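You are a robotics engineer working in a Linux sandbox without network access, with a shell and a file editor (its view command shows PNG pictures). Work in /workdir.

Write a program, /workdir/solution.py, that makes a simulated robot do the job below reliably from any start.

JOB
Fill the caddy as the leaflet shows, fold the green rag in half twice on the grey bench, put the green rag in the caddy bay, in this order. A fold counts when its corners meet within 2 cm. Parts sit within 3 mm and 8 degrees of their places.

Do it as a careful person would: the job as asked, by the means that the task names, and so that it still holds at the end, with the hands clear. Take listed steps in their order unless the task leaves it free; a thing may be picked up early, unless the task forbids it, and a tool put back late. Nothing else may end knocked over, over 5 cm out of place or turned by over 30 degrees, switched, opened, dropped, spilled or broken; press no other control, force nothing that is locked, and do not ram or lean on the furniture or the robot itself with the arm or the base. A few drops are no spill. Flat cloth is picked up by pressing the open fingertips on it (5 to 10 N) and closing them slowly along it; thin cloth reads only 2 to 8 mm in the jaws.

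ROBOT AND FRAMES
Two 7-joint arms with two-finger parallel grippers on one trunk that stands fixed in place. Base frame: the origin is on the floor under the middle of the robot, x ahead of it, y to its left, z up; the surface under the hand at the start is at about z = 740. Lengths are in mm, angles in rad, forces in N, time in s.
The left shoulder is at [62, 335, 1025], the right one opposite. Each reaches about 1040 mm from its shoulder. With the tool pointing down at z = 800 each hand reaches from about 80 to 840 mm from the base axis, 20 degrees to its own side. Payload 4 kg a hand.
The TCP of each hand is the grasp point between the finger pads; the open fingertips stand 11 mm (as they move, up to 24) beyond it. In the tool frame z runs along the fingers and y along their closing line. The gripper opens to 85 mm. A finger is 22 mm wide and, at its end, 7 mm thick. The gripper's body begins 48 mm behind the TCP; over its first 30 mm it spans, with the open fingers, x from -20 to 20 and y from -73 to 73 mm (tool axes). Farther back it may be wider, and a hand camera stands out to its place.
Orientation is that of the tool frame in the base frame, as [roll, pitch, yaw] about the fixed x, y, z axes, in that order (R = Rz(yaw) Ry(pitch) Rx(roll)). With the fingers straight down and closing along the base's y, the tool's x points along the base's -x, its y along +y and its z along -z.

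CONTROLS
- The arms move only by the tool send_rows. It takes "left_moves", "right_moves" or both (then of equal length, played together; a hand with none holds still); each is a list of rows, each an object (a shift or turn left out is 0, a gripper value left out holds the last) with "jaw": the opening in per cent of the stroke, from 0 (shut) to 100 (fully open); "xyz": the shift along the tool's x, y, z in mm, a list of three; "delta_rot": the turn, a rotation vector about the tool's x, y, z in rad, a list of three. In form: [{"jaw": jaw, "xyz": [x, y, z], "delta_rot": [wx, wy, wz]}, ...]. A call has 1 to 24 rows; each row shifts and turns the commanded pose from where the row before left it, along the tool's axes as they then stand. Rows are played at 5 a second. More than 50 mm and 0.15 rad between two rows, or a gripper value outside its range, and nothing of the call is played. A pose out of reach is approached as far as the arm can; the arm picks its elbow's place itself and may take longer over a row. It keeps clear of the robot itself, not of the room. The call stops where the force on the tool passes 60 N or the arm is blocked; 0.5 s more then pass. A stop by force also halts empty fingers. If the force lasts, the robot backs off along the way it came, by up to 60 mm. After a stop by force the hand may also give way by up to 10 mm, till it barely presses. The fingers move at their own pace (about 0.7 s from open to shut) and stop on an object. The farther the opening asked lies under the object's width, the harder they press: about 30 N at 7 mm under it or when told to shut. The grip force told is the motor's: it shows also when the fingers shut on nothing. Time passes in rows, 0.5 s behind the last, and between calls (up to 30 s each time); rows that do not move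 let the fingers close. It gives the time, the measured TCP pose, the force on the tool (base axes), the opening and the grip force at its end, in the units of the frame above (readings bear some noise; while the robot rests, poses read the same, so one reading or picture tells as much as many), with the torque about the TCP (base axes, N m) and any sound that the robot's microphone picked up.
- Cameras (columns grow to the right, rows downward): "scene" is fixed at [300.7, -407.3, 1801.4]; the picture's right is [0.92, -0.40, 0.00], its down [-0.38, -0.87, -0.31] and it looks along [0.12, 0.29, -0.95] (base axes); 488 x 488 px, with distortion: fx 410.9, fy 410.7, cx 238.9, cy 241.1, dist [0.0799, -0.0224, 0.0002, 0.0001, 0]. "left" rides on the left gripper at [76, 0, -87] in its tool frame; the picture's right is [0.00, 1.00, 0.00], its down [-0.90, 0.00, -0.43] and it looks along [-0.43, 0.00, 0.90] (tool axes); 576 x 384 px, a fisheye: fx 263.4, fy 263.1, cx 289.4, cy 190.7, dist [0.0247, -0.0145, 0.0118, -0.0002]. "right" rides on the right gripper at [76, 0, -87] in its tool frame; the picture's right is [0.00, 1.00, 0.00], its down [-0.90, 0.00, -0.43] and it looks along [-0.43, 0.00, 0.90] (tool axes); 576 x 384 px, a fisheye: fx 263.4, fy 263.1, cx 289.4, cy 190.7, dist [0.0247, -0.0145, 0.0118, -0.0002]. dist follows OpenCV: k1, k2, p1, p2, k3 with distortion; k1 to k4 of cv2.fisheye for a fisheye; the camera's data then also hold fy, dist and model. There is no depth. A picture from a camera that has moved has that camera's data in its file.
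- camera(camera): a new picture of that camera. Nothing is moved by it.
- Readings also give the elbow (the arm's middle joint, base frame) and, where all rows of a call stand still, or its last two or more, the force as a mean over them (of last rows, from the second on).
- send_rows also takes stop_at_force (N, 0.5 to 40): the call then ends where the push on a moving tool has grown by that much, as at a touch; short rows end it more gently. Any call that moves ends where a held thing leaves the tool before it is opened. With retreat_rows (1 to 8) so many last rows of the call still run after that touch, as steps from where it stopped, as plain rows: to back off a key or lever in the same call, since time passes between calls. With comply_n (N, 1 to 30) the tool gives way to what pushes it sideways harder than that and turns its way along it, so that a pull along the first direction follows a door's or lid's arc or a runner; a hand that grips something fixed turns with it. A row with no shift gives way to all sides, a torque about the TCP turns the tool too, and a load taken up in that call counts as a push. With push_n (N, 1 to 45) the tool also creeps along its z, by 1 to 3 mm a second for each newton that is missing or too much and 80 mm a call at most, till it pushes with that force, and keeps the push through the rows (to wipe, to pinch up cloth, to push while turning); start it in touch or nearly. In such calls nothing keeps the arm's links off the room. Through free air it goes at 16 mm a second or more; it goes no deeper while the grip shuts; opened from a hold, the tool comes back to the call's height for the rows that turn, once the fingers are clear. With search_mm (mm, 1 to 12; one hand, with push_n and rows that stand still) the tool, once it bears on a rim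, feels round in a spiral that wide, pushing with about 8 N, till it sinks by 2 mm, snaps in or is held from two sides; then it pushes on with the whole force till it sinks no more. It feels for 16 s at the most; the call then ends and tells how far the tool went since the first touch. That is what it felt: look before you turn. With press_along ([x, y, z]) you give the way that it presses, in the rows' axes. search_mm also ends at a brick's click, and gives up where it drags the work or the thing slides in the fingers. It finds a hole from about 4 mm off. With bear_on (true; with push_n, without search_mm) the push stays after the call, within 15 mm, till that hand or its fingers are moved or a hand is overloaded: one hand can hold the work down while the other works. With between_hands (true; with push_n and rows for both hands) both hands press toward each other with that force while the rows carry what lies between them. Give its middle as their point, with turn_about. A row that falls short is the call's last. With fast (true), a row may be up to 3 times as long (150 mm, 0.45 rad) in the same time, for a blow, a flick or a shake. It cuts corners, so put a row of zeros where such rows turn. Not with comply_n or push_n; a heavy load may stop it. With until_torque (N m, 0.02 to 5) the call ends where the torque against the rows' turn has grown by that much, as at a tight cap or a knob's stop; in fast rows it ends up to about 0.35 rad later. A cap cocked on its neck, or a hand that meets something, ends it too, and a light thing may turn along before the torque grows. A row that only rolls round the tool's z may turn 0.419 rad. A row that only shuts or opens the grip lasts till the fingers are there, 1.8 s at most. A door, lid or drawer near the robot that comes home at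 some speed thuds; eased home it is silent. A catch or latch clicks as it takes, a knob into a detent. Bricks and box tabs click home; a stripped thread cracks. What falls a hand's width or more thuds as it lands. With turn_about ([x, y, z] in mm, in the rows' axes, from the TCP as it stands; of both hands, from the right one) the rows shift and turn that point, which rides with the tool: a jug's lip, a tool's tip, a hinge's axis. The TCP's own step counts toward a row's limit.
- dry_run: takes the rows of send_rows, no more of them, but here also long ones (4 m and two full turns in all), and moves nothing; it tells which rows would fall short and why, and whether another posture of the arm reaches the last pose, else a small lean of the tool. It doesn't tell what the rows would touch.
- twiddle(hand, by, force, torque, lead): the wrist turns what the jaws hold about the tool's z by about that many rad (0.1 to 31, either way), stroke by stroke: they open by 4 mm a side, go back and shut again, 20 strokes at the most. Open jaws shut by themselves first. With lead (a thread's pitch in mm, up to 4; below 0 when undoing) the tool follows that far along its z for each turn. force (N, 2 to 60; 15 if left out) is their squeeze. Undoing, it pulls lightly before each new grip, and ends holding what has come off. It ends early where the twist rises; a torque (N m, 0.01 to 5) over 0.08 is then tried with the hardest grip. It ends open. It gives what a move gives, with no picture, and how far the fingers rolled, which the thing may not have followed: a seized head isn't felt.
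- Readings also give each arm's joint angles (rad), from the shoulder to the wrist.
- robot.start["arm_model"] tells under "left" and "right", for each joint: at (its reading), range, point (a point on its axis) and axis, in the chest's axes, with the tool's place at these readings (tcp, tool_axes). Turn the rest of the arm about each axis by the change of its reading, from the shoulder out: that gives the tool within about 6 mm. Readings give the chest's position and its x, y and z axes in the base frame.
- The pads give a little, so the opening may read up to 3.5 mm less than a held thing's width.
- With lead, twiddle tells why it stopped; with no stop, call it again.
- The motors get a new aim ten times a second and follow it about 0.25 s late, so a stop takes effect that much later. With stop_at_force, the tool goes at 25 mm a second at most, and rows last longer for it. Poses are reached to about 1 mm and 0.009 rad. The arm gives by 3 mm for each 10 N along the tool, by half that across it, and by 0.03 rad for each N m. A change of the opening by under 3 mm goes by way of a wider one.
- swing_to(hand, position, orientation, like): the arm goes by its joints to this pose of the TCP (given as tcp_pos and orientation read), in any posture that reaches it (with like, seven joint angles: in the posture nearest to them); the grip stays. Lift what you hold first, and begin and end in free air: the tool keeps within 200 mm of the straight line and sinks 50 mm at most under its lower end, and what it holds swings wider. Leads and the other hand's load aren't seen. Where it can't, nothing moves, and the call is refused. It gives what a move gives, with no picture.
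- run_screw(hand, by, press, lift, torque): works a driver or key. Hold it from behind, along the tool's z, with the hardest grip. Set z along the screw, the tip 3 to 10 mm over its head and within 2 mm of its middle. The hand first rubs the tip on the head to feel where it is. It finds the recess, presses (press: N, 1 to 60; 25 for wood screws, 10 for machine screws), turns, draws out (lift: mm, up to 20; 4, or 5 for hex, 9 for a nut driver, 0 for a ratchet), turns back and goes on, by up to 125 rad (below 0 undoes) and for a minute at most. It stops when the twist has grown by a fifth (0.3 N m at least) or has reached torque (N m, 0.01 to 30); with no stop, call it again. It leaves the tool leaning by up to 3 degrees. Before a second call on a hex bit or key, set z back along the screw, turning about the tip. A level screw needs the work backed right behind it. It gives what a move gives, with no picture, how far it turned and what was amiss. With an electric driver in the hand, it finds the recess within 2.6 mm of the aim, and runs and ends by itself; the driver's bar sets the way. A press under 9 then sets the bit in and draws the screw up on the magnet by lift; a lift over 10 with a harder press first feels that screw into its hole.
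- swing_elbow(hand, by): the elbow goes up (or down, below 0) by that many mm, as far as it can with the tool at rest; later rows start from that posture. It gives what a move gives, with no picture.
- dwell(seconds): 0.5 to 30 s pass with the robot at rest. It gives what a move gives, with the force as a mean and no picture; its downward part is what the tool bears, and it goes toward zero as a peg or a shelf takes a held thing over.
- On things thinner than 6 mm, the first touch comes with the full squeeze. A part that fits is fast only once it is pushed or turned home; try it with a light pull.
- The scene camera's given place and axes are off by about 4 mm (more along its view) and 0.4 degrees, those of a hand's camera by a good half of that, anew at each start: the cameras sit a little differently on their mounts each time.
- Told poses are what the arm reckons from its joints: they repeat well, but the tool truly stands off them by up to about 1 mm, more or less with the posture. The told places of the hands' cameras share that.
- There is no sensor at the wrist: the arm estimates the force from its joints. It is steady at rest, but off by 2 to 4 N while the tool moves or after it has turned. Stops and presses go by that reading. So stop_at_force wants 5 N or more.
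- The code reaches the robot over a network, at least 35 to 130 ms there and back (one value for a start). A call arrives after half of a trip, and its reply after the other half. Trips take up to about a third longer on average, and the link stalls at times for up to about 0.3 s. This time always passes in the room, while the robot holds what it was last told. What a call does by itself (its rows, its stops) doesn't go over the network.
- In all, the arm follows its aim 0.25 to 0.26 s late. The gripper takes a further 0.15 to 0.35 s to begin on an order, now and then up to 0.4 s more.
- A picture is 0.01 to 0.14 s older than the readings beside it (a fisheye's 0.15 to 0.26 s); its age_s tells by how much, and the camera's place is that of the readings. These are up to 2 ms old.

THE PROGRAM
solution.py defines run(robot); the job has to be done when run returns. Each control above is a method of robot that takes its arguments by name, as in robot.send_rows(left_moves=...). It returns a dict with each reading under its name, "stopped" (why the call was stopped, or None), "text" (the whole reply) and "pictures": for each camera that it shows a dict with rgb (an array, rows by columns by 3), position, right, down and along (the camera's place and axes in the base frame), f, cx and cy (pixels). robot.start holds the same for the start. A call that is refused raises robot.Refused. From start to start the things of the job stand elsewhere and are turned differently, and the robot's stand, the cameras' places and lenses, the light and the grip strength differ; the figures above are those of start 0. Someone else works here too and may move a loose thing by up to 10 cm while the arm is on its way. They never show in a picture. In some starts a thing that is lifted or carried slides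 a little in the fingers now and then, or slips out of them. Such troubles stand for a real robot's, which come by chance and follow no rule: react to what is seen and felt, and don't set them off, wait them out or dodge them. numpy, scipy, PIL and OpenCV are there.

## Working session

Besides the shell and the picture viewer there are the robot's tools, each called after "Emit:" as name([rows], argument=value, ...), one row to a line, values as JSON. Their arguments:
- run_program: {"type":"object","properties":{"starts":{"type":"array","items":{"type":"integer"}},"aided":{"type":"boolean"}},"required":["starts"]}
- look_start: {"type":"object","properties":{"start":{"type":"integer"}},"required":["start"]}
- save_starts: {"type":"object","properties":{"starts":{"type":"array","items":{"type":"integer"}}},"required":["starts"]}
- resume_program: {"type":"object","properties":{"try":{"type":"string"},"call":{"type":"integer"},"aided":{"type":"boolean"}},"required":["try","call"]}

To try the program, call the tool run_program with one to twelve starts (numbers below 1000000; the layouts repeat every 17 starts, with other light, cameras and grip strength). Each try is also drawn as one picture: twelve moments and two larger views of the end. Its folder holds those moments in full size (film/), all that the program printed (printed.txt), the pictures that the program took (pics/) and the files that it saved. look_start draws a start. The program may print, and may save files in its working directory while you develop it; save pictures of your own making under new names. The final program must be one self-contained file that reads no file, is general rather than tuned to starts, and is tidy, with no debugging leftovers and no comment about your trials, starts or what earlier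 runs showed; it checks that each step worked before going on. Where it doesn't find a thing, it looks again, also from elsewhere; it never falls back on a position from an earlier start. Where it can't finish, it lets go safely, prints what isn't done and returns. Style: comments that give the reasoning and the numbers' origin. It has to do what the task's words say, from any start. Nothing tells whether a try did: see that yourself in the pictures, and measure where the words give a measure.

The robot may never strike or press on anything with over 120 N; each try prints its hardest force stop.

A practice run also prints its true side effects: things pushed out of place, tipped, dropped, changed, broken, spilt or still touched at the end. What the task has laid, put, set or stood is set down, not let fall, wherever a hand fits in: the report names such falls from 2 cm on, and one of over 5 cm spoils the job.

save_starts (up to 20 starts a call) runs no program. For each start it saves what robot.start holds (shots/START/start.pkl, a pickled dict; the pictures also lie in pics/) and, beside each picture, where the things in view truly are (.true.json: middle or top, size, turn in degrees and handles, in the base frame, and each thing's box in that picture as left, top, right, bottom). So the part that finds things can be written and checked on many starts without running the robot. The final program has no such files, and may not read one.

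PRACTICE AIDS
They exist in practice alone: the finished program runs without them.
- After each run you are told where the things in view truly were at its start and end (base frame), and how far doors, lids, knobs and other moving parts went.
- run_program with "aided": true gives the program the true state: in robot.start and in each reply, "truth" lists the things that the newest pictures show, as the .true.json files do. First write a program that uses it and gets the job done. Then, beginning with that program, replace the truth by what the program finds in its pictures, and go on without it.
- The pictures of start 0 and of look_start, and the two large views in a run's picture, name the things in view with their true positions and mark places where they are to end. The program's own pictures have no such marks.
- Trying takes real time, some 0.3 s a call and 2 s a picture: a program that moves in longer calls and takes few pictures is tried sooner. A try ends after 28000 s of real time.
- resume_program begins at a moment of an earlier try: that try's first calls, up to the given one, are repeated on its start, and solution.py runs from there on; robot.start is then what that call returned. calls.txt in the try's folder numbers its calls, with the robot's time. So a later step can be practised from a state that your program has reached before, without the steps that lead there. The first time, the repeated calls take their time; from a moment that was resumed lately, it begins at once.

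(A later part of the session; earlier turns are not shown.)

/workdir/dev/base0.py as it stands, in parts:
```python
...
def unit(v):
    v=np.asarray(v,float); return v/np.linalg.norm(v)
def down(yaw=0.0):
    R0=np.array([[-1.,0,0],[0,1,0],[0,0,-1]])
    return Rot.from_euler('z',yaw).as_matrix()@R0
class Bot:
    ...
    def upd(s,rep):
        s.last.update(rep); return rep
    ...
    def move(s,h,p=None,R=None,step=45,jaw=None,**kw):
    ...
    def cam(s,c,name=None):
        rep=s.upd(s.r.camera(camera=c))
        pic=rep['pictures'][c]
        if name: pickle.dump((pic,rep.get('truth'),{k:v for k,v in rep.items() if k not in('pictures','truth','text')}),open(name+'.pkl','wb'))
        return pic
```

View /workdir/tmp/a.png

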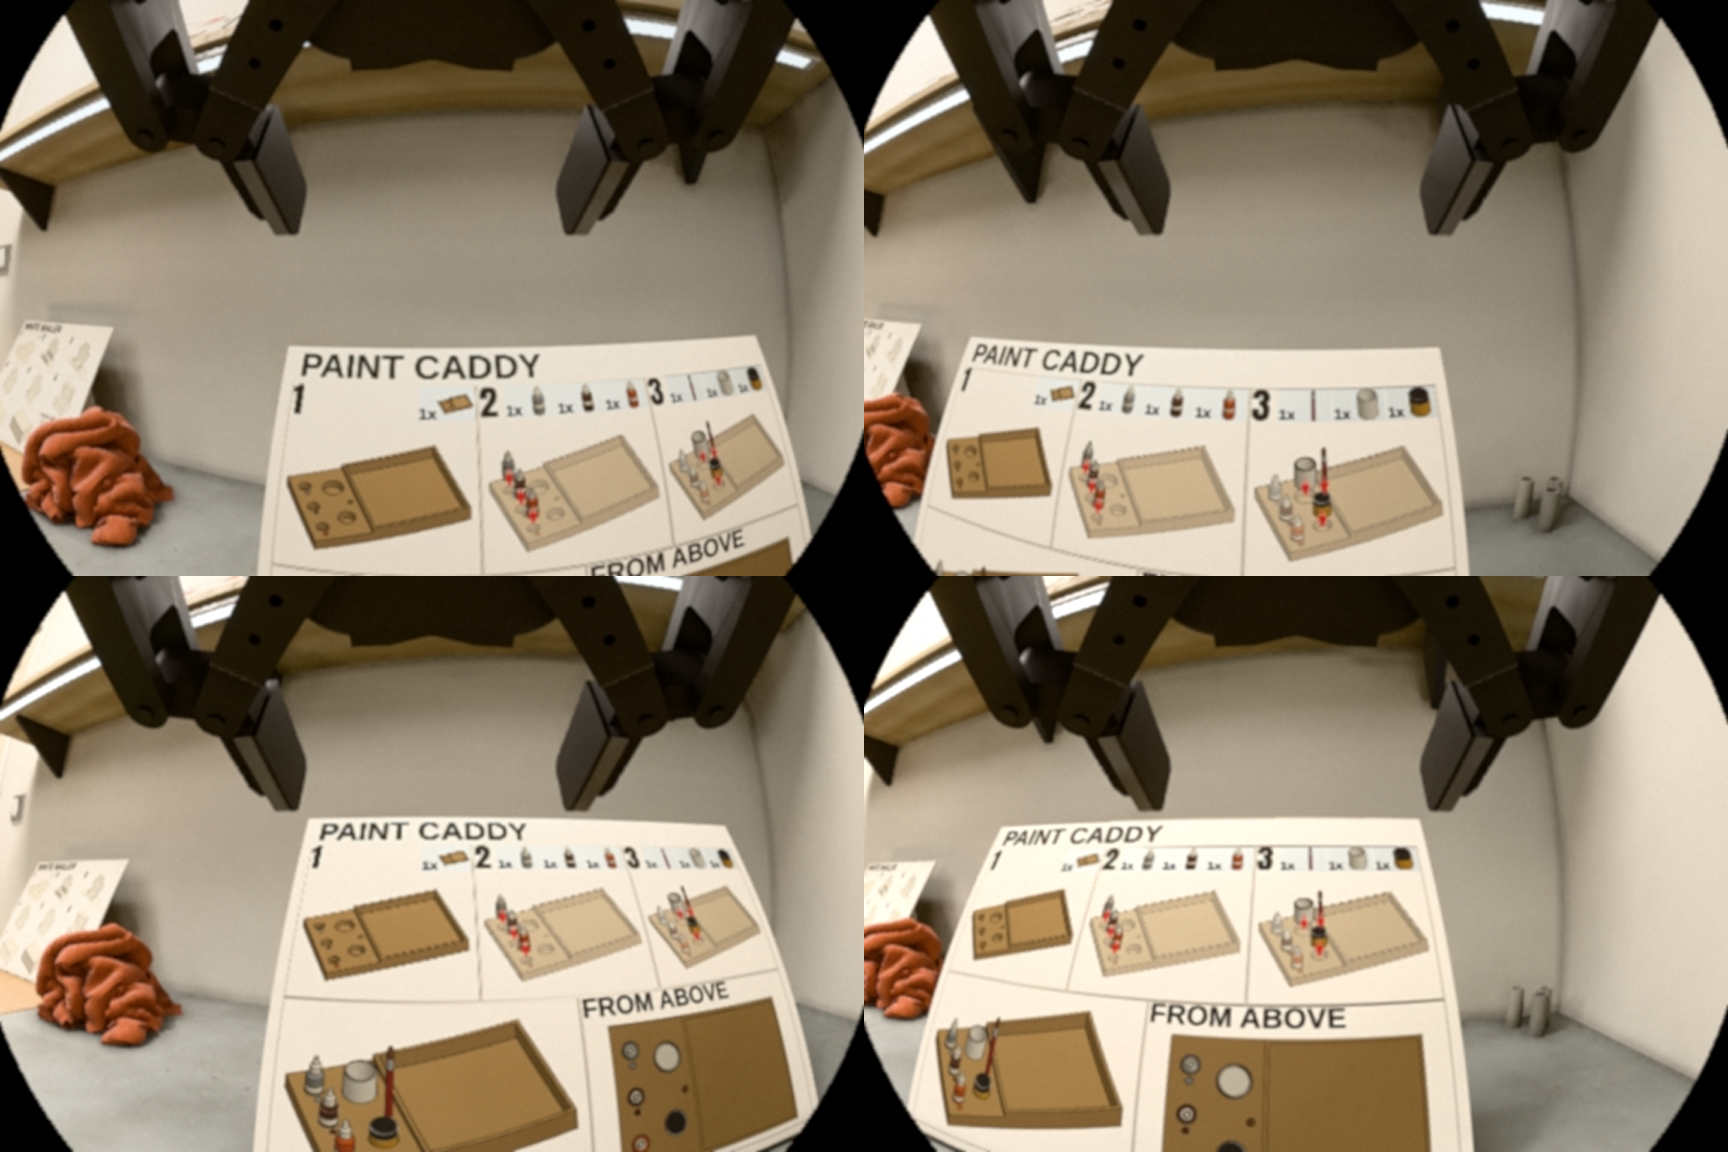

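View /workdir/tmp/b.png

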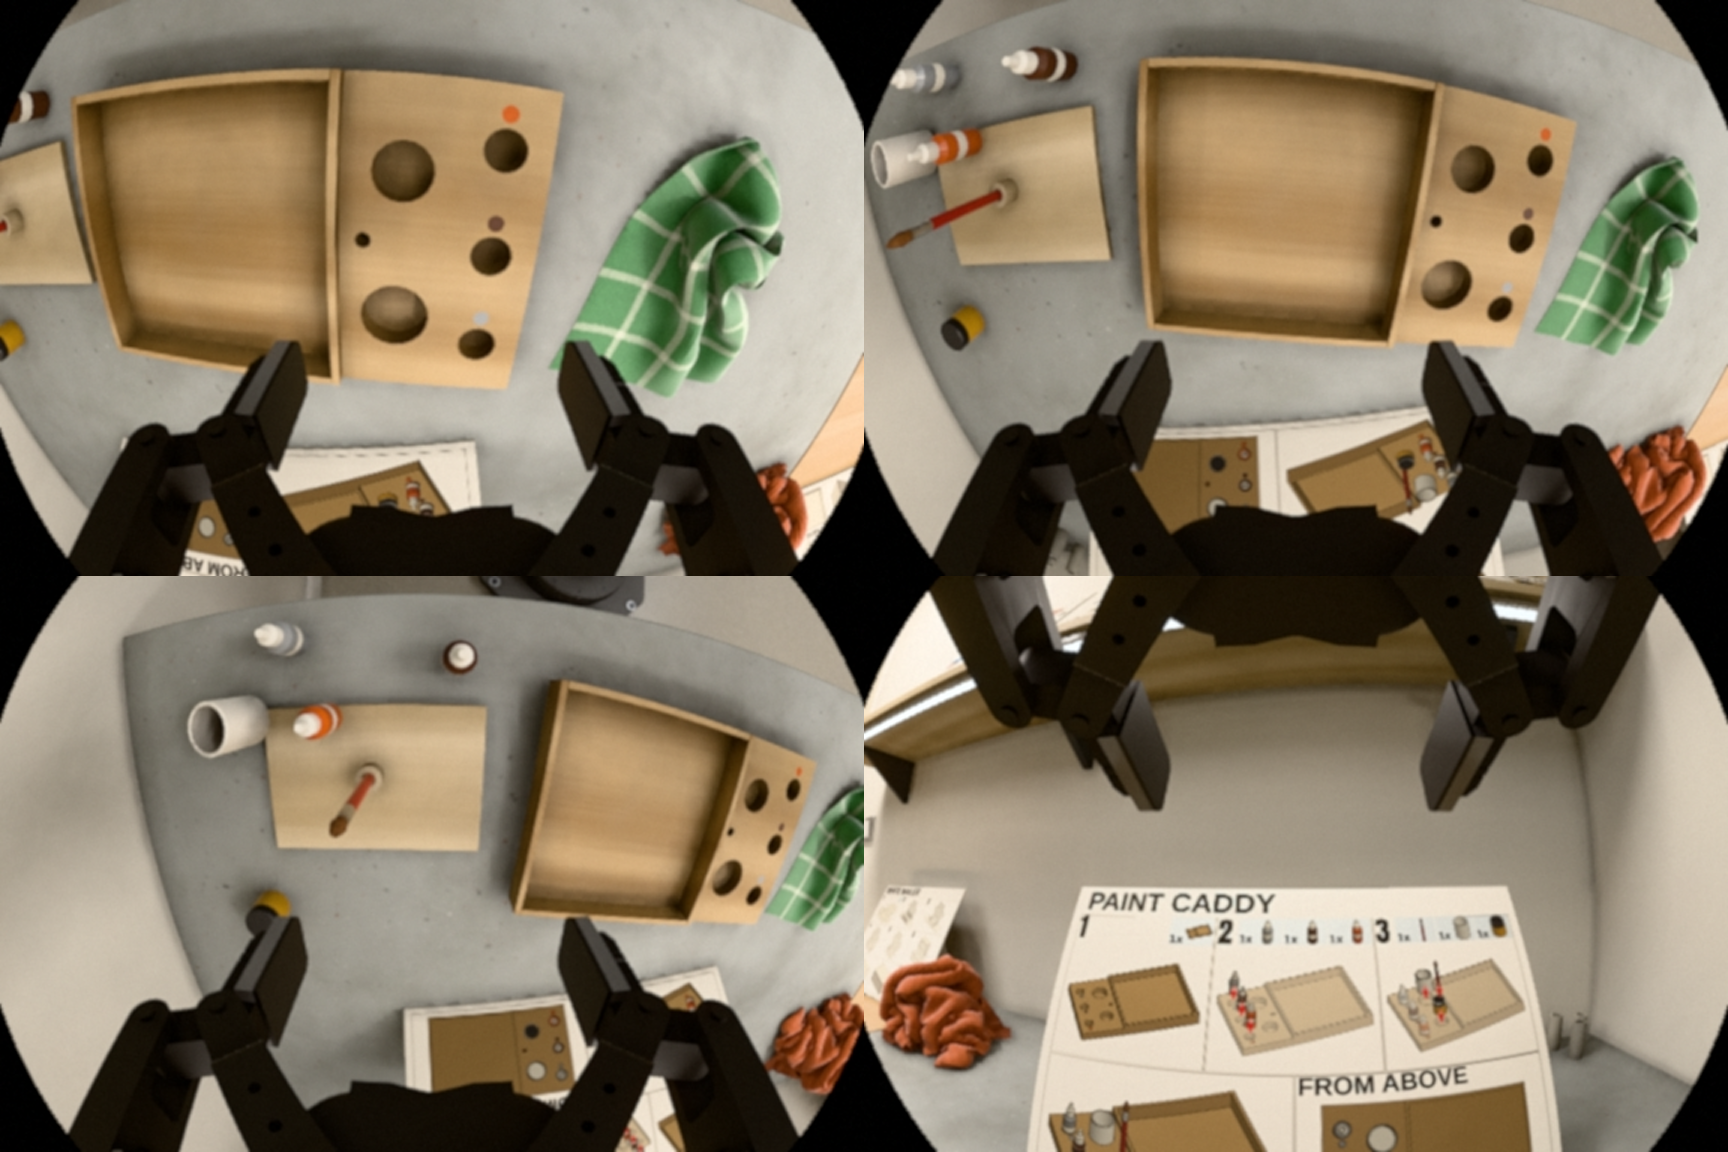

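```bash
cd /workdir; cat dev/base0.py > solution.py; cat >> solution.py <<'E'
def run(robot):
    b=Bot(robot)
    t0=time.time()
    def rag(tag):
        g=[t for t in b.last['truth'] if t['name']=='green rag']
        print(f'{tag} real {time.time()-t0:.0f} sim',b.last['clock'],'stop',b.last['stopped'],b.last['left_tcp_pos'],'F',b.last['left_force'],'w',b.last['left_gripper_width'],g and (g[0]['own_corners'],g[0]['lies_open'],g[0]['top_z']))
        return g[0] if g else None
    g=rag('start'); c=np.array(g['own_corners'][2])
    m=np.array(g['centre']); d=unit((m-c)*[1,1,0])
    p=c+d*30
    b.move('left',[p[0],p[1],900],down(),jaw=50); b.cam('left','c0'); rag('above')
    b.move('left',[p[0],p[1],780]); rag('low')
    rep=b.move('left',[p[0],p[1],745],stop_at_force=6); rag('touch'); print(rep['text'])
    b.cam('left','c1')
    rep=b.upd(robot.send_rows(left_moves=[{'jaw':j} for j in (50,50,45,40,35,30,25,20,15,10,5,0,0,0)],push_n=7)); rag('pinch'); print(rep['text'])
    b.cam('left','c2')
    b.move('left',[p[0],p[1]+50,900],step=30); rag('lift1'); b.cam('left','c3')
    b.move('left',[480,280,1230],step=40); rag('lift2'); b.cam('left','c4'); b.cam('scene','s4')
    R=Rot.from_euler('z',np.radians(90)).as_matrix()@Rot.from_euler('y',-np.radians(100)).as_matrix()@down()
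    rep=b.upd(robot.swing_to(hand='right',position=[480,-50,1100],orientation=[float(x) for x in Rot.from_matrix(R).as_euler('xyz')])); print(rep['text']); rag('right')
    b.cam('right','r5'); 
    for k in range(4):
        b.move('left',None,down(-(k+1)*np.pi/4)); b.cam('right',f'r6_{k}'); rag('turn')
    b.move('left',[750,350,1100],step=40); rag('far')
    b.move('left',[400,350,790],step=25); rag('drag')
    b.move('left',[340,350,765],step=25); rag('drag')
    b.move('left',[340,350,765],jaw=50); b.move('left',[550,350,1050],down()); rag('rel'); b.cam('left','c7')
E
```

```text
(no output)
```

Emit:
run_program(starts=[0], aided=true)

```text
start 0: the program crashed; ended at 13 s after 13 calls; force stops 0; side effects: paint rag is still touched; picture: runs/004_start0/film.png
truly, at the start (base frame, mm): paint caddy middle [492.0, -81.0, 757.0], turned -95.0 degrees; orange dropper bottle middle [410.0, -421.0, 787.0], turned -20.0 degrees; brown dropper bottle middle [363.0, -315.0, 779.0], turned 171.0 degrees; grey dropper bottle middle [343.0, -450.0, 779.0], turned -26.0 degrees; yellow pigment jar middle [598.0, -497.0, 761.0], turned -53.0 degrees; white rinsing cup middle [408.0, -501.0, 772.0], turned 14.0 degrees; red stippling brush middle [460.0, -385.0, 818.0], turned -90.0 degrees; green rag middle [520.0, 229.0, 759.0], its own corners [[514.0, 293.0, 763.0], [443.0, 257.0, 745.0], [611.0, 113.0, 741.0], [623.0, 260.0, 741.0]], 35% lying open; grey bench top [725.0, -20.0, 740.0], turned -90.0 degrees; caddy bay top [487.0, -143.0, 746.0], turned -95.0 degrees; bottle board middle [465.0, -385.0, 753.0], turned -90.0 degrees; paint caddy leaflet middle [811.0, -142.0, 873.0], turned -83.0 degrees
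truly, at the end (base frame, mm): paint caddy middle [492.0, -81.0, 757.0], turned -95.0 degrees; orange dropper bottle middle [410.0, -421.0, 787.0], turned -20.0 degrees; brown dropper bottle middle [363.0, -315.0, 779.0], turned 171.0 degrees; grey dropper bottle middle [343.0, -450.0, 779.0], turned -26.0 degrees; yellow pigment jar middle [598.0, -497.0, 761.0], turned -53.0 degrees; white rinsing cup middle [408.0, -501.0, 772.0], turned 14.0 degrees; red stippling brush middle [460.0, -385.0, 818.0], turned -90.0 degrees; green rag middle [467.0, 290.0, 1029.0], its own corners [[473.0, 315.0, 837.0], [477.0, 216.0, 988.0], [495.0, 280.0, 1208.0], [566.0, 295.0, 962.0]], 12% lying open; grey bench top [725.0, -20.0, 740.0], turned -90.0 degrees; caddy bay top [487.0, -143.0, 746.0], turned -95.0 degrees; bottle board middle [465.0, -385.0, 753.0], turned -90.0 degrees; paint caddy leaflet middle [811.0, -142.0, 873.0], turned -83.0 degrees
6]
chest axes: [[1.0, 0.0, 0.0], [0.0, 1.0, 0.0], [0.0, 0.0, 1.0]]
stopped in row 1 (left hand): the force on the tool changed by as much as was asked; the commanded pose now lies on the row's line, as far along as the tool got
pinch real 11 sim 8.6 stop None [594.4, 135.1, 766.7] F [-1.2, -0.6, 6.7] w 2.5 ([[515.0, 293.0, 764.0], [439.0, 257.0, 745.0], [611.0, 135.0, 746.0], [623.0, 260.0, 741.0]], 0.35, 807.0)
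clock: 8.6
left_tcp_pos: [594.4, 135.1, 766.7]
left_orientation: [-3.135, 0.004, -3.138]
left_force: [-1.2, -0.6, 6.7]
left_mean force: [-1.08, 0.83, 6.98]
left_ft_torque: [-0.11, 0.05, 0.07]
left_gripper_width: 2.5
left_finger_force: 29.7
left_joint angles: [0.178, 0.937, -0.311, 1.377, 0.321, 0.871, 2.562]
left_elbow: [393.8, 276.0, 1275.1]
right_tcp_pos: [530.4, -409.6, 1001.8]
right_orientation: [-3.142, 0.002, -3.14]
right_force: [-0.7, -1.8, -0.4]
right_mean force: [-0.92, -0.96, -0.7]
right_ft_torque: [0.38, -0.22, -0.01]
right_gripper_width: 85.1
right_finger_force: 0.1
right_joint angles: [0.415, 0.555, 0.972, 1.468, -0.463, 1.36, -2.559]
right_elbow: [270.0, -246.0, 1380.1]
left joints allow a turn about the tool's z of: [0.873, -6.283]
chest position: [-0.1, -0.2, 1024.6]
chest axes: [[1.0, 0.0, 0.0002], [0.0, 1.0, 0.0001], [-0.0002, -0.0001, 1.0]]
lift1 real 16 sim 10.3 stop None [592.0, 187.5, 893.8] F [-0.8, 0.6, -2.1] w 2.5 ([[522.0, 292.0, 770.0], [400.0, 208.0, 747.0], [609.0, 187.0, 873.0], [624.0, 260.0, 741.0]], 0.28, 890.0)
lift2 real 22 sim 13.0 stop None [478.2, 280.5, 1229.3] F [1.6, 0.5, -1.5] w 2.5 ([[461.0, 339.0, 838.0], [464.0, 226.0, 984.0], [495.0, 281.0, 1208.0], [566.0, 265.0, 962.0]], 0.13, 1226.0)
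Traceback (most recent call last):
  File "solution.py", line 57, in run
    rep=b.upd(robot.swing_to(hand='right',position=[480,-50,1100],orientation=[float(x) for x in Rot.from_matrix(R).as_euler('xyz')])); print(rep['text']); rag('right')
              ~~~~~~~~~~~~~~^^^^^^^^^^^^^^^^^^^^^^^^^^^^^^^^^^^^^^^^^^^^^^^^^^^^^^^^^^^^^^^^^^^^^^^^^^^^^^^^^^^^^^^^^^^^^^^^^^^^^^^^^
Refused: it found no way there; nothing moved
```

```bash
cd /workdir; cat > dev/mont.py <<'E'
import sys,pickle,numpy as np,cv2
from PIL import Image
# usage: mont.py out cols scale files...
out,cols,sc=sys.argv[1],int(sys.argv[2]),float(sys.argv[3])
ims=[]
for f in sys.argv[4:]:
    a=pickle.load(open(f,'rb'))[0]['rgb'] if f.endswith('.pkl') else np.array(Image.open(f).convert('RGB'))
    a=cv2.resize(a,None,fx=sc,fy=sc,interpolation=cv2.INTER_CUBIC if sc>1 else cv2.INTER_AREA)
    lab='/'.join(f.split('/')[-3:]).replace('runs/','').replace('pics/','')
    cv2.putText(a,lab,(3,12),0,0.42,(0,0,0),3);cv2.putText(a,lab,(3,12),0,0.42,(255,255,0),1)
    ims.append(a)
H=max(a.shape[0] for a in ims);W=max(a.shape[1] for a in ims)
rows=(len(ims)+cols-1)//cols
M=np.zeros((rows*H,cols*W,3),np.uint8)
for i,a in enumerate(ims): M[i//cols*H:i//cols*H+a.shape[0],i%cols*W:i%cols*W+a.shape[1]]=a
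Image.fromarray(M).save(out)
E
python3 dev/mont.py tmp/a.png 3 1 runs/004_start0/{c0,c1,c2,c3,c4,s4}.pkl; head -40 runs/004_start0/printed.txt | cut -c1-300
```

```text
start real 0 sim 0.0 stop None [539.1, 67.2, 1082.4] F [0.0, 0.0, 0.0] w 85.1 ([[514.0, 293.0, 763.0], [443.0, 257.0, 745.0], [611.0, 113.0, 741.0], [623.0, 260.0, 741.0]], 0.35, 808.0)
above real 2 sim 1.6 stop None [592.4, 136.4, 899.8] F [-1.1, -0.6, -0.4] w 42.4 ([[514.0, 293.0, 763.0], [443.0, 257.0, 745.0], [611.0, 113.0, 741.0], [623.0, 260.0, 741.0]], 0.35, 808.0)
low real 2 sim 2.9 stop None [592.3, 136.5, 780.1] F [0.1, -0.2, 1.2] w 42.4 ([[514.0, 293.0, 763.0], [443.0, 257.0, 745.0], [611.0, 113.0, 741.0], [623.0, 260.0, 741.0]], 0.35, 808.0)
touch real 4 sim 4.5 stop stopped in row 1 (left hand): the force on the tool changed by as much as was asked; the commanded pose now lies on the row's line, as far along as the tool got [592.8, 136.5, 763.9] F [0.2, 0.0, 0.6] w 42.4 ([[514.0, 293.0, 763.0], [443.0, 257.0, 745.0], [610.0, 113.0, 741
clock: 4.5
left_tcp_pos: [592.8, 136.5, 763.9]
left_orientation: [3.138, 0.0, -3.14]
left_force: [0.2, 0.0, 0.6]
left_ft_torque: [-0.11, -0.11, -0.05]
left_gripper_width: 42.4
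left_finger_force: 0.0
left_joint angles: [0.187, 0.941, -0.302, 1.379, 0.325, 0.873, 2.559]
left_elbow: [393.8, 272.9, 1274.8]
right_tcp_pos: [530.6, -409.6, 1001.8]
right_orientation: [-3.142, 0.002, -3.14]
right_force: [-1.2, -1.2, -1.2]
right_ft_torque: [0.26, -0.3, 0.17]
right_gripper_width: 85.1
right_finger_force: 0.0
right_joint angles: [0.415, 0.555, 0.972, 1.468, -0.463, 1.36, -2.559]
right_elbow: [270.0, -246.0, 1380.1]
left joints allow a turn about the tool's z of: [0.873, -6.283]
chest position: [0.1, -0.1, 1024.6]
chest axes: [[1.0, 0.0, 0.0], [0.0, 1.0, 0.0], [0.0, 0.0, 1.0]]
stopped in row 1 (left hand): the force on the tool changed by as much as was asked; the commanded pose now lies on the row's line, as far along as the tool got
pinch real 11 sim 8.6 stop None [594.4, 135.1, 766.7] F [-1.2, -0.6, 6.7] w 2.5 ([[515.0, 293.0, 764.0], [439.0, 257.0, 745.0], [611.0, 135.0, 746.0], [623.0, 260.0, 741.0]], 0.35, 807.0)
clock: 8.6
left_tcp_pos: [594.4, 135.1, 766.7]
left_orientation: [-3.135, 0.004, -3.138]
left_force: [-1.2, -0.6, 6.7]
left_mean force: [-1.08, 0.83, 6.98]
left_ft_torque: [-0.11, 0.05, 0.07]
left_gripper_width: 2.5
left_finger_force: 29.7
left_joint angles: [0.178, 0.937, -0.311, 1.377, 0.321, 0.871, 2.562]
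left_elbow: [393.8, 276.0, 1275.1]
right_tcp_pos: [530.4, -409.6, 1001.8]
right_orientation: [-3.142, 0.002, -3.14]
right_force: [-0.7, -1.8, -0.4]
right_mean force: [-0.92, -0.96, -0.7]
```

View /workdir/tmp/a.png

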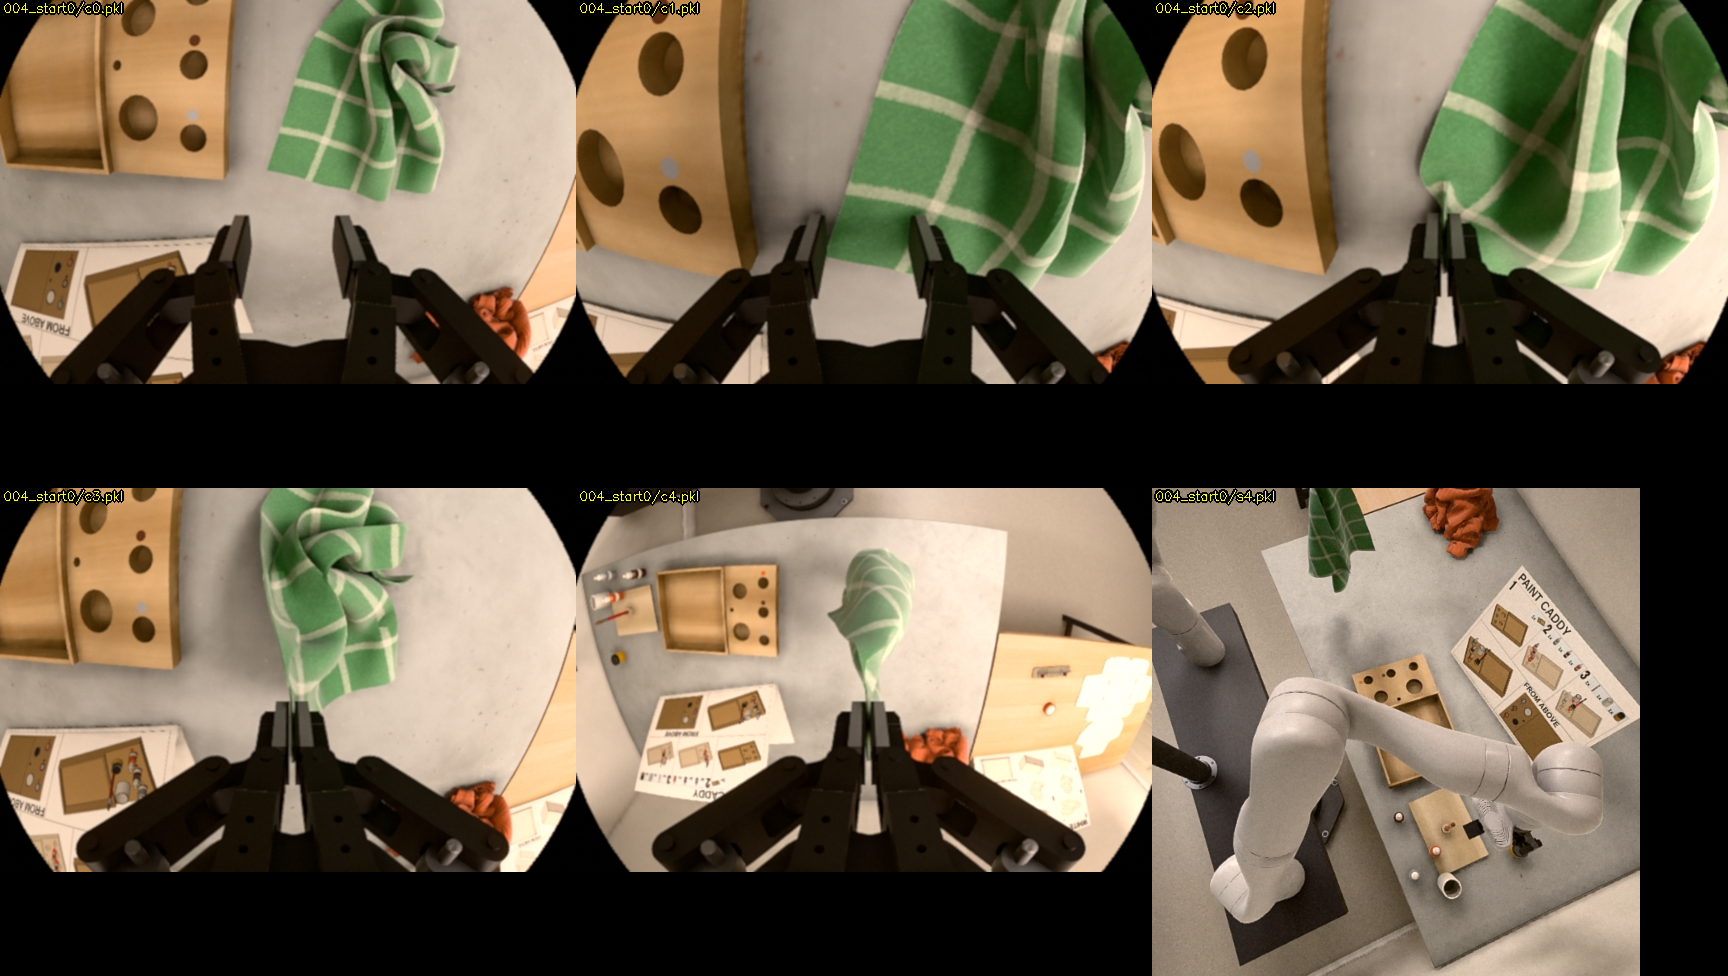

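```bash
cd /workdir; cat > dev/p10_geom.py <<'E'
import itertools

import cv2
import numpy as np
from scipy import ndimage
from scipy.optimize import least_squares
from scipy.spatial.transform import Rotation

UP = np.array([0.0, 0.0, 1.0])


# ---------------------------------------------------------------- geometry

def unit(v):
    v = np.asarray(v, float)
    return v / max(np.linalg.norm(v), 1e-12)


def norm(v):
    return float(np.linalg.norm(v))


def wrap(angle):
    return (angle + np.pi) % (2 * np.pi) - np.pi


def heading(angle):
    return np.array([np.cos(angle), np.sin(angle), 0.0])


def angle_of(v):
    return float(np.arctan2(v[1], v[0]))


def at_height(p, z):
    return np.array([p[0], p[1], z], float)


def turn(rotvec):
    return cv2.Rodrigues(np.asarray(rotvec, float))[0]


def rotvec_of(R):
    return Rotation.from_matrix(R).as_rotvec()


def tool_down(side, lean=0.0, roll=0.0):
    """Tool axes with the fingers down and the camera towards heading `side`.

    `lean` tips the wrist towards the camera's side, `roll` towards tool y.
    """
    x = heading(side)
    R = np.column_stack([x, np.cross(-UP, x), -UP])
    return R @ turn([0, -lean, 0]) @ turn([roll, 0, 0])


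class View:
    """One picture with its lens model."""

    def __init__(self, pic):
        self.rgb = np.ascontiguousarray(pic["rgb"])
        self.h, self.w = self.rgb.shape[:2]
        self.pos = np.array(pic["position"], float)
        u, _, vt = np.linalg.svd(np.column_stack([pic["right"], pic["down"], pic["along"]]))
        self.R = u @ vt
        self.f = np.array([pic["f"], pic.get("fy", pic["f"])], float)
        self.c = np.array([pic["cx"], pic["cy"]], float)
        self.fisheye = pic.get("model") == "fisheye"
        self.k = np.array(pic.get("dist", np.zeros(5)), float)

    def _bend(self, t):
        k, s = self.k, t * t
        if self.fisheye:
            return t * (1 + s * (k[0] + s * (k[1] + s * (k[2] + s * k[3]))))
        return t * (1 + s * (k[0] + s * (k[1] + s * k[4])))

    def project(self, points):
        q = (np.asarray(points, float) - self.pos) @ self.R
        r = np.maximum(np.hypot(q[..., 0], q[..., 1]), 1e-9)
        t = np.minimum(np.arctan2(r, q[..., 2]), 1.6 if self.fisheye else 1.1)
        t = self._bend(t if self.fisheye else np.tan(t))
        return q[..., :2] * (t / r)[..., None] * self.f + self.c

    def rays(self, pixels):
        m = (np.asarray(pixels, float) - self.c) / self.f
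        r = np.maximum(np.hypot(m[..., 0], m[..., 1]), 1e-9)
        t = r.copy()
        for _ in range(6):
            t = t * r / self._bend(t)
        t = t if self.fisheye else np.arctan(t)
        d = np.concatenate([m * (np.sin(t) / r)[..., None], np.cos(t)[..., None]], -1)
        return d @ self.R.T

    def on_plane(self, pixels, z):
        d = self.rays(pixels)
        return self.pos + d * ((z - self.pos[2]) / np.minimum(d[..., 2], -1e-3))[..., None]


def sample(image, pixels):
    """Bilinear values of an image at an array of (column, row) places."""
    pixels = np.asarray(pixels, np.float32)
    flat = pixels.reshape(-1, 2)
    width = 1024  # cv2.remap takes no map side of 32767 or more
    padded = np.zeros((-(-len(flat) // width) * width, 2), np.float32)
    padded[:len(flat)] = flat
    out = cv2.remap(image, padded.reshape(-1, width, 2), None, cv2.INTER_LINEAR)
    out = out.reshape((-1,) + image.shape[2:])[:len(flat)]
    return out.reshape(pixels.shape[:-1] + image.shape[2:])


class Arm:
    """Kinematics of one arm from the model that the robot tells."""

    def __init__(self, model, chest, chest_axes):
        C = np.array(chest_axes, float).T
        self.q0 = np.array(model["at"], float)
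        self.range = np.array(model["range"], float)
        self.points = np.array(model["point"], float) @ C.T + chest
        self.axes = np.array([unit(a) for a in model["axis"]]) @ C.T
        self.tcp = C @ np.array(model["tcp"], float) + chest
        u, _, vt = np.linalg.svd(C @ np.array(model["tool_axes"], float).T)
        self.tool = u @ vt

    def forward(self, q):
        """TCP, tool axes, and each joint's point and axis."""
        R, t = np.eye(3), np.zeros(3)
        points, axes = np.empty((7, 3)), np.empty((7, 3))
        for i in range(7):
            points[i], axes[i] = R @ self.points[i] + t, R @ self.axes[i]
            step = turn(axes[i] * (q[i] - self.q0[i]))
            R, t = step @ R, step @ (t - points[i]) + points[i]
        return R @ self.tcp + t, R @ self.tool, points, axes

    def solve(self, p, R, q, upright=0.0, steps=40):
        """Joint angles near q for a pose, or None.

        With `upright` the spare freedom is used to raise the elbow.
        """
        q = np.array(q, float)
        low, high = self.range[:, 0] + 0.04, self.range[:, 1] - 0.04
        for i in range(steps):
            at, axes_at, points, axes = self.forward(q)
            error = np.concatenate([(p - at) / 300, cv2.Rodrigues(R @ axes_at.T)[0].ravel()])
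            free = upright if i < steps - 8 else 0.0
            if norm(error) < 1e-3 and not free:
                return q
            J = np.vstack([np.cross(axes, at - points).T / 300, axes.T])
            inverse = J.T @ np.linalg.inv(J @ J.T + 1e-3 * np.eye(6))
            dq = inverse @ error
            if free:
                rise = np.zeros(7)
                rise[:3] = np.cross(axes[:3], points[3] - points[:3])[:, 2] / 300
                dq += free * (np.eye(7) - inverse @ J) @ rise
            q = np.clip(q + dq * min(1.0, 0.4 / max(np.abs(dq).max(), 1e-9)), low, high)
        return None
E
cat > dev/util.py <<'E'
import sys,json,pickle,glob,os
sys.path.insert(0,'/workdir/dev')
from p10_geom import *
from PIL import Image
def loadpic(path):
    path=path.replace('.png','').replace('.json','')
    d=json.load(open(path+'.json')); d['rgb']=np.array(Image.open(path+'.png').convert('RGB')); return d
def start(s): return pickle.load(open(f'/workdir/shots/{s}/start.pkl','rb'))
def truth(s):
    th={}
    for c in ['scene','left','right']:
        for t in json.load(open(f'/workdir/shots/{s}/pics/000_{c}.true.json'))['things']: th[t['name']]=t
    return th
def save(a,name='a'): Image.fromarray(np.clip(a,0,255).astype(np.uint8)).save(f'/workdir/tmp/{name}.png')
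def grid(ims,cols):
    H=max(a.shape[0] for a in ims);W=max(a.shape[1] for a in ims)
    M=np.zeros(((len(ims)+cols-1)//cols*H,cols*W,3),np.uint8)
    for i,a in enumerate(ims):
        if a.ndim==2: a=np.dstack([a]*3)
        M[i//cols*H:i//cols*H+a.shape[0],i%cols*W:i%cols*W+a.shape[1]]=np.clip(a,0,255)
    return M
def label(a,t,pos=(3,12),col=(255,255,0)):
    cv2.putText(a,str(t),pos,0,0.45,(0,0,0),3);cv2.putText(a,str(t),pos,0,0.45,col,1); return a
def plane(v,o,ex,ey,xs,ys):
    X,Y=np.meshgrid(xs,ys); P=np.asarray(o)+X[...,None]*np.asarray(ex)+Y[...,None]*np.asarray(ey)
    return sample(v.rgb,v.project(P))
E
python3 - <<'E'
import sys; sys.path.insert(0,'/workdir/dev')
from util import *
def withgrid(im,xs,ys,step=20):
    im=im.copy()
    for x in range(-400,400,step):
        if xs.min()<=x<=xs.max():
            i=int(np.argmin(abs(xs-x))); im[:,i]=im[:,i]*0.6+np.array([0,100,100]); label(im,x,(i-10,12))
    for y in range(-400,400,step):
        if ys.min()<=y<=ys.max():
            i=int(np.argmin(abs(ys-y))); im[i]=im[i]*0.6+np.array([0,100,100]); label(im,y,(0,i+4))
    return im
ims=[]
for s,h in [(14,'left'),(7,'left'),(16,'left')]:
    d=start(s); v=View(d['pictures']['scene']); p=np.array(d[h+'_tcp_pos']); R=Rotation.from_euler('xyz',d[h+'_orientation']).as_matrix()
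    xs=np.arange(-110,130,0.5); ys=np.arange(-300,40,0.5)
    ims.append(withgrid(plane(v,p,R[:,0],R[:,2],xs,ys),xs,ys))
for s,h in [(9,'left'),(13,'left'),(10,'right')]:
    d=start(s); v=View(d['pictures']['scene']); p=np.array(d[h+'_tcp_pos']); R=Rotation.from_euler('xyz',d[h+'_orientation']).as_matrix()
    xs=np.arange(-120,120,0.5); ys=np.arange(-300,40,0.5)
    ims.append(withgrid(plane(v,p,R[:,1],R[:,2],xs,ys),xs,ys))
save(grid(ims,3))
v=View(pickle.load(open('/workdir/runs/003_start0/cad0.pkl','rb'))[0]); t=truth(0)['paint caddy']; a=np.radians(t['yaw'])
xs=np.arange(-180,180,0.33); ys=np.arange(120,-120,-0.33)
save(withgrid(plane(v,at_height(t['centre'],768),heading(a),heading(a+np.pi/2),xs,ys),xs,ys),'b')
E
```

```text
(no output)
```

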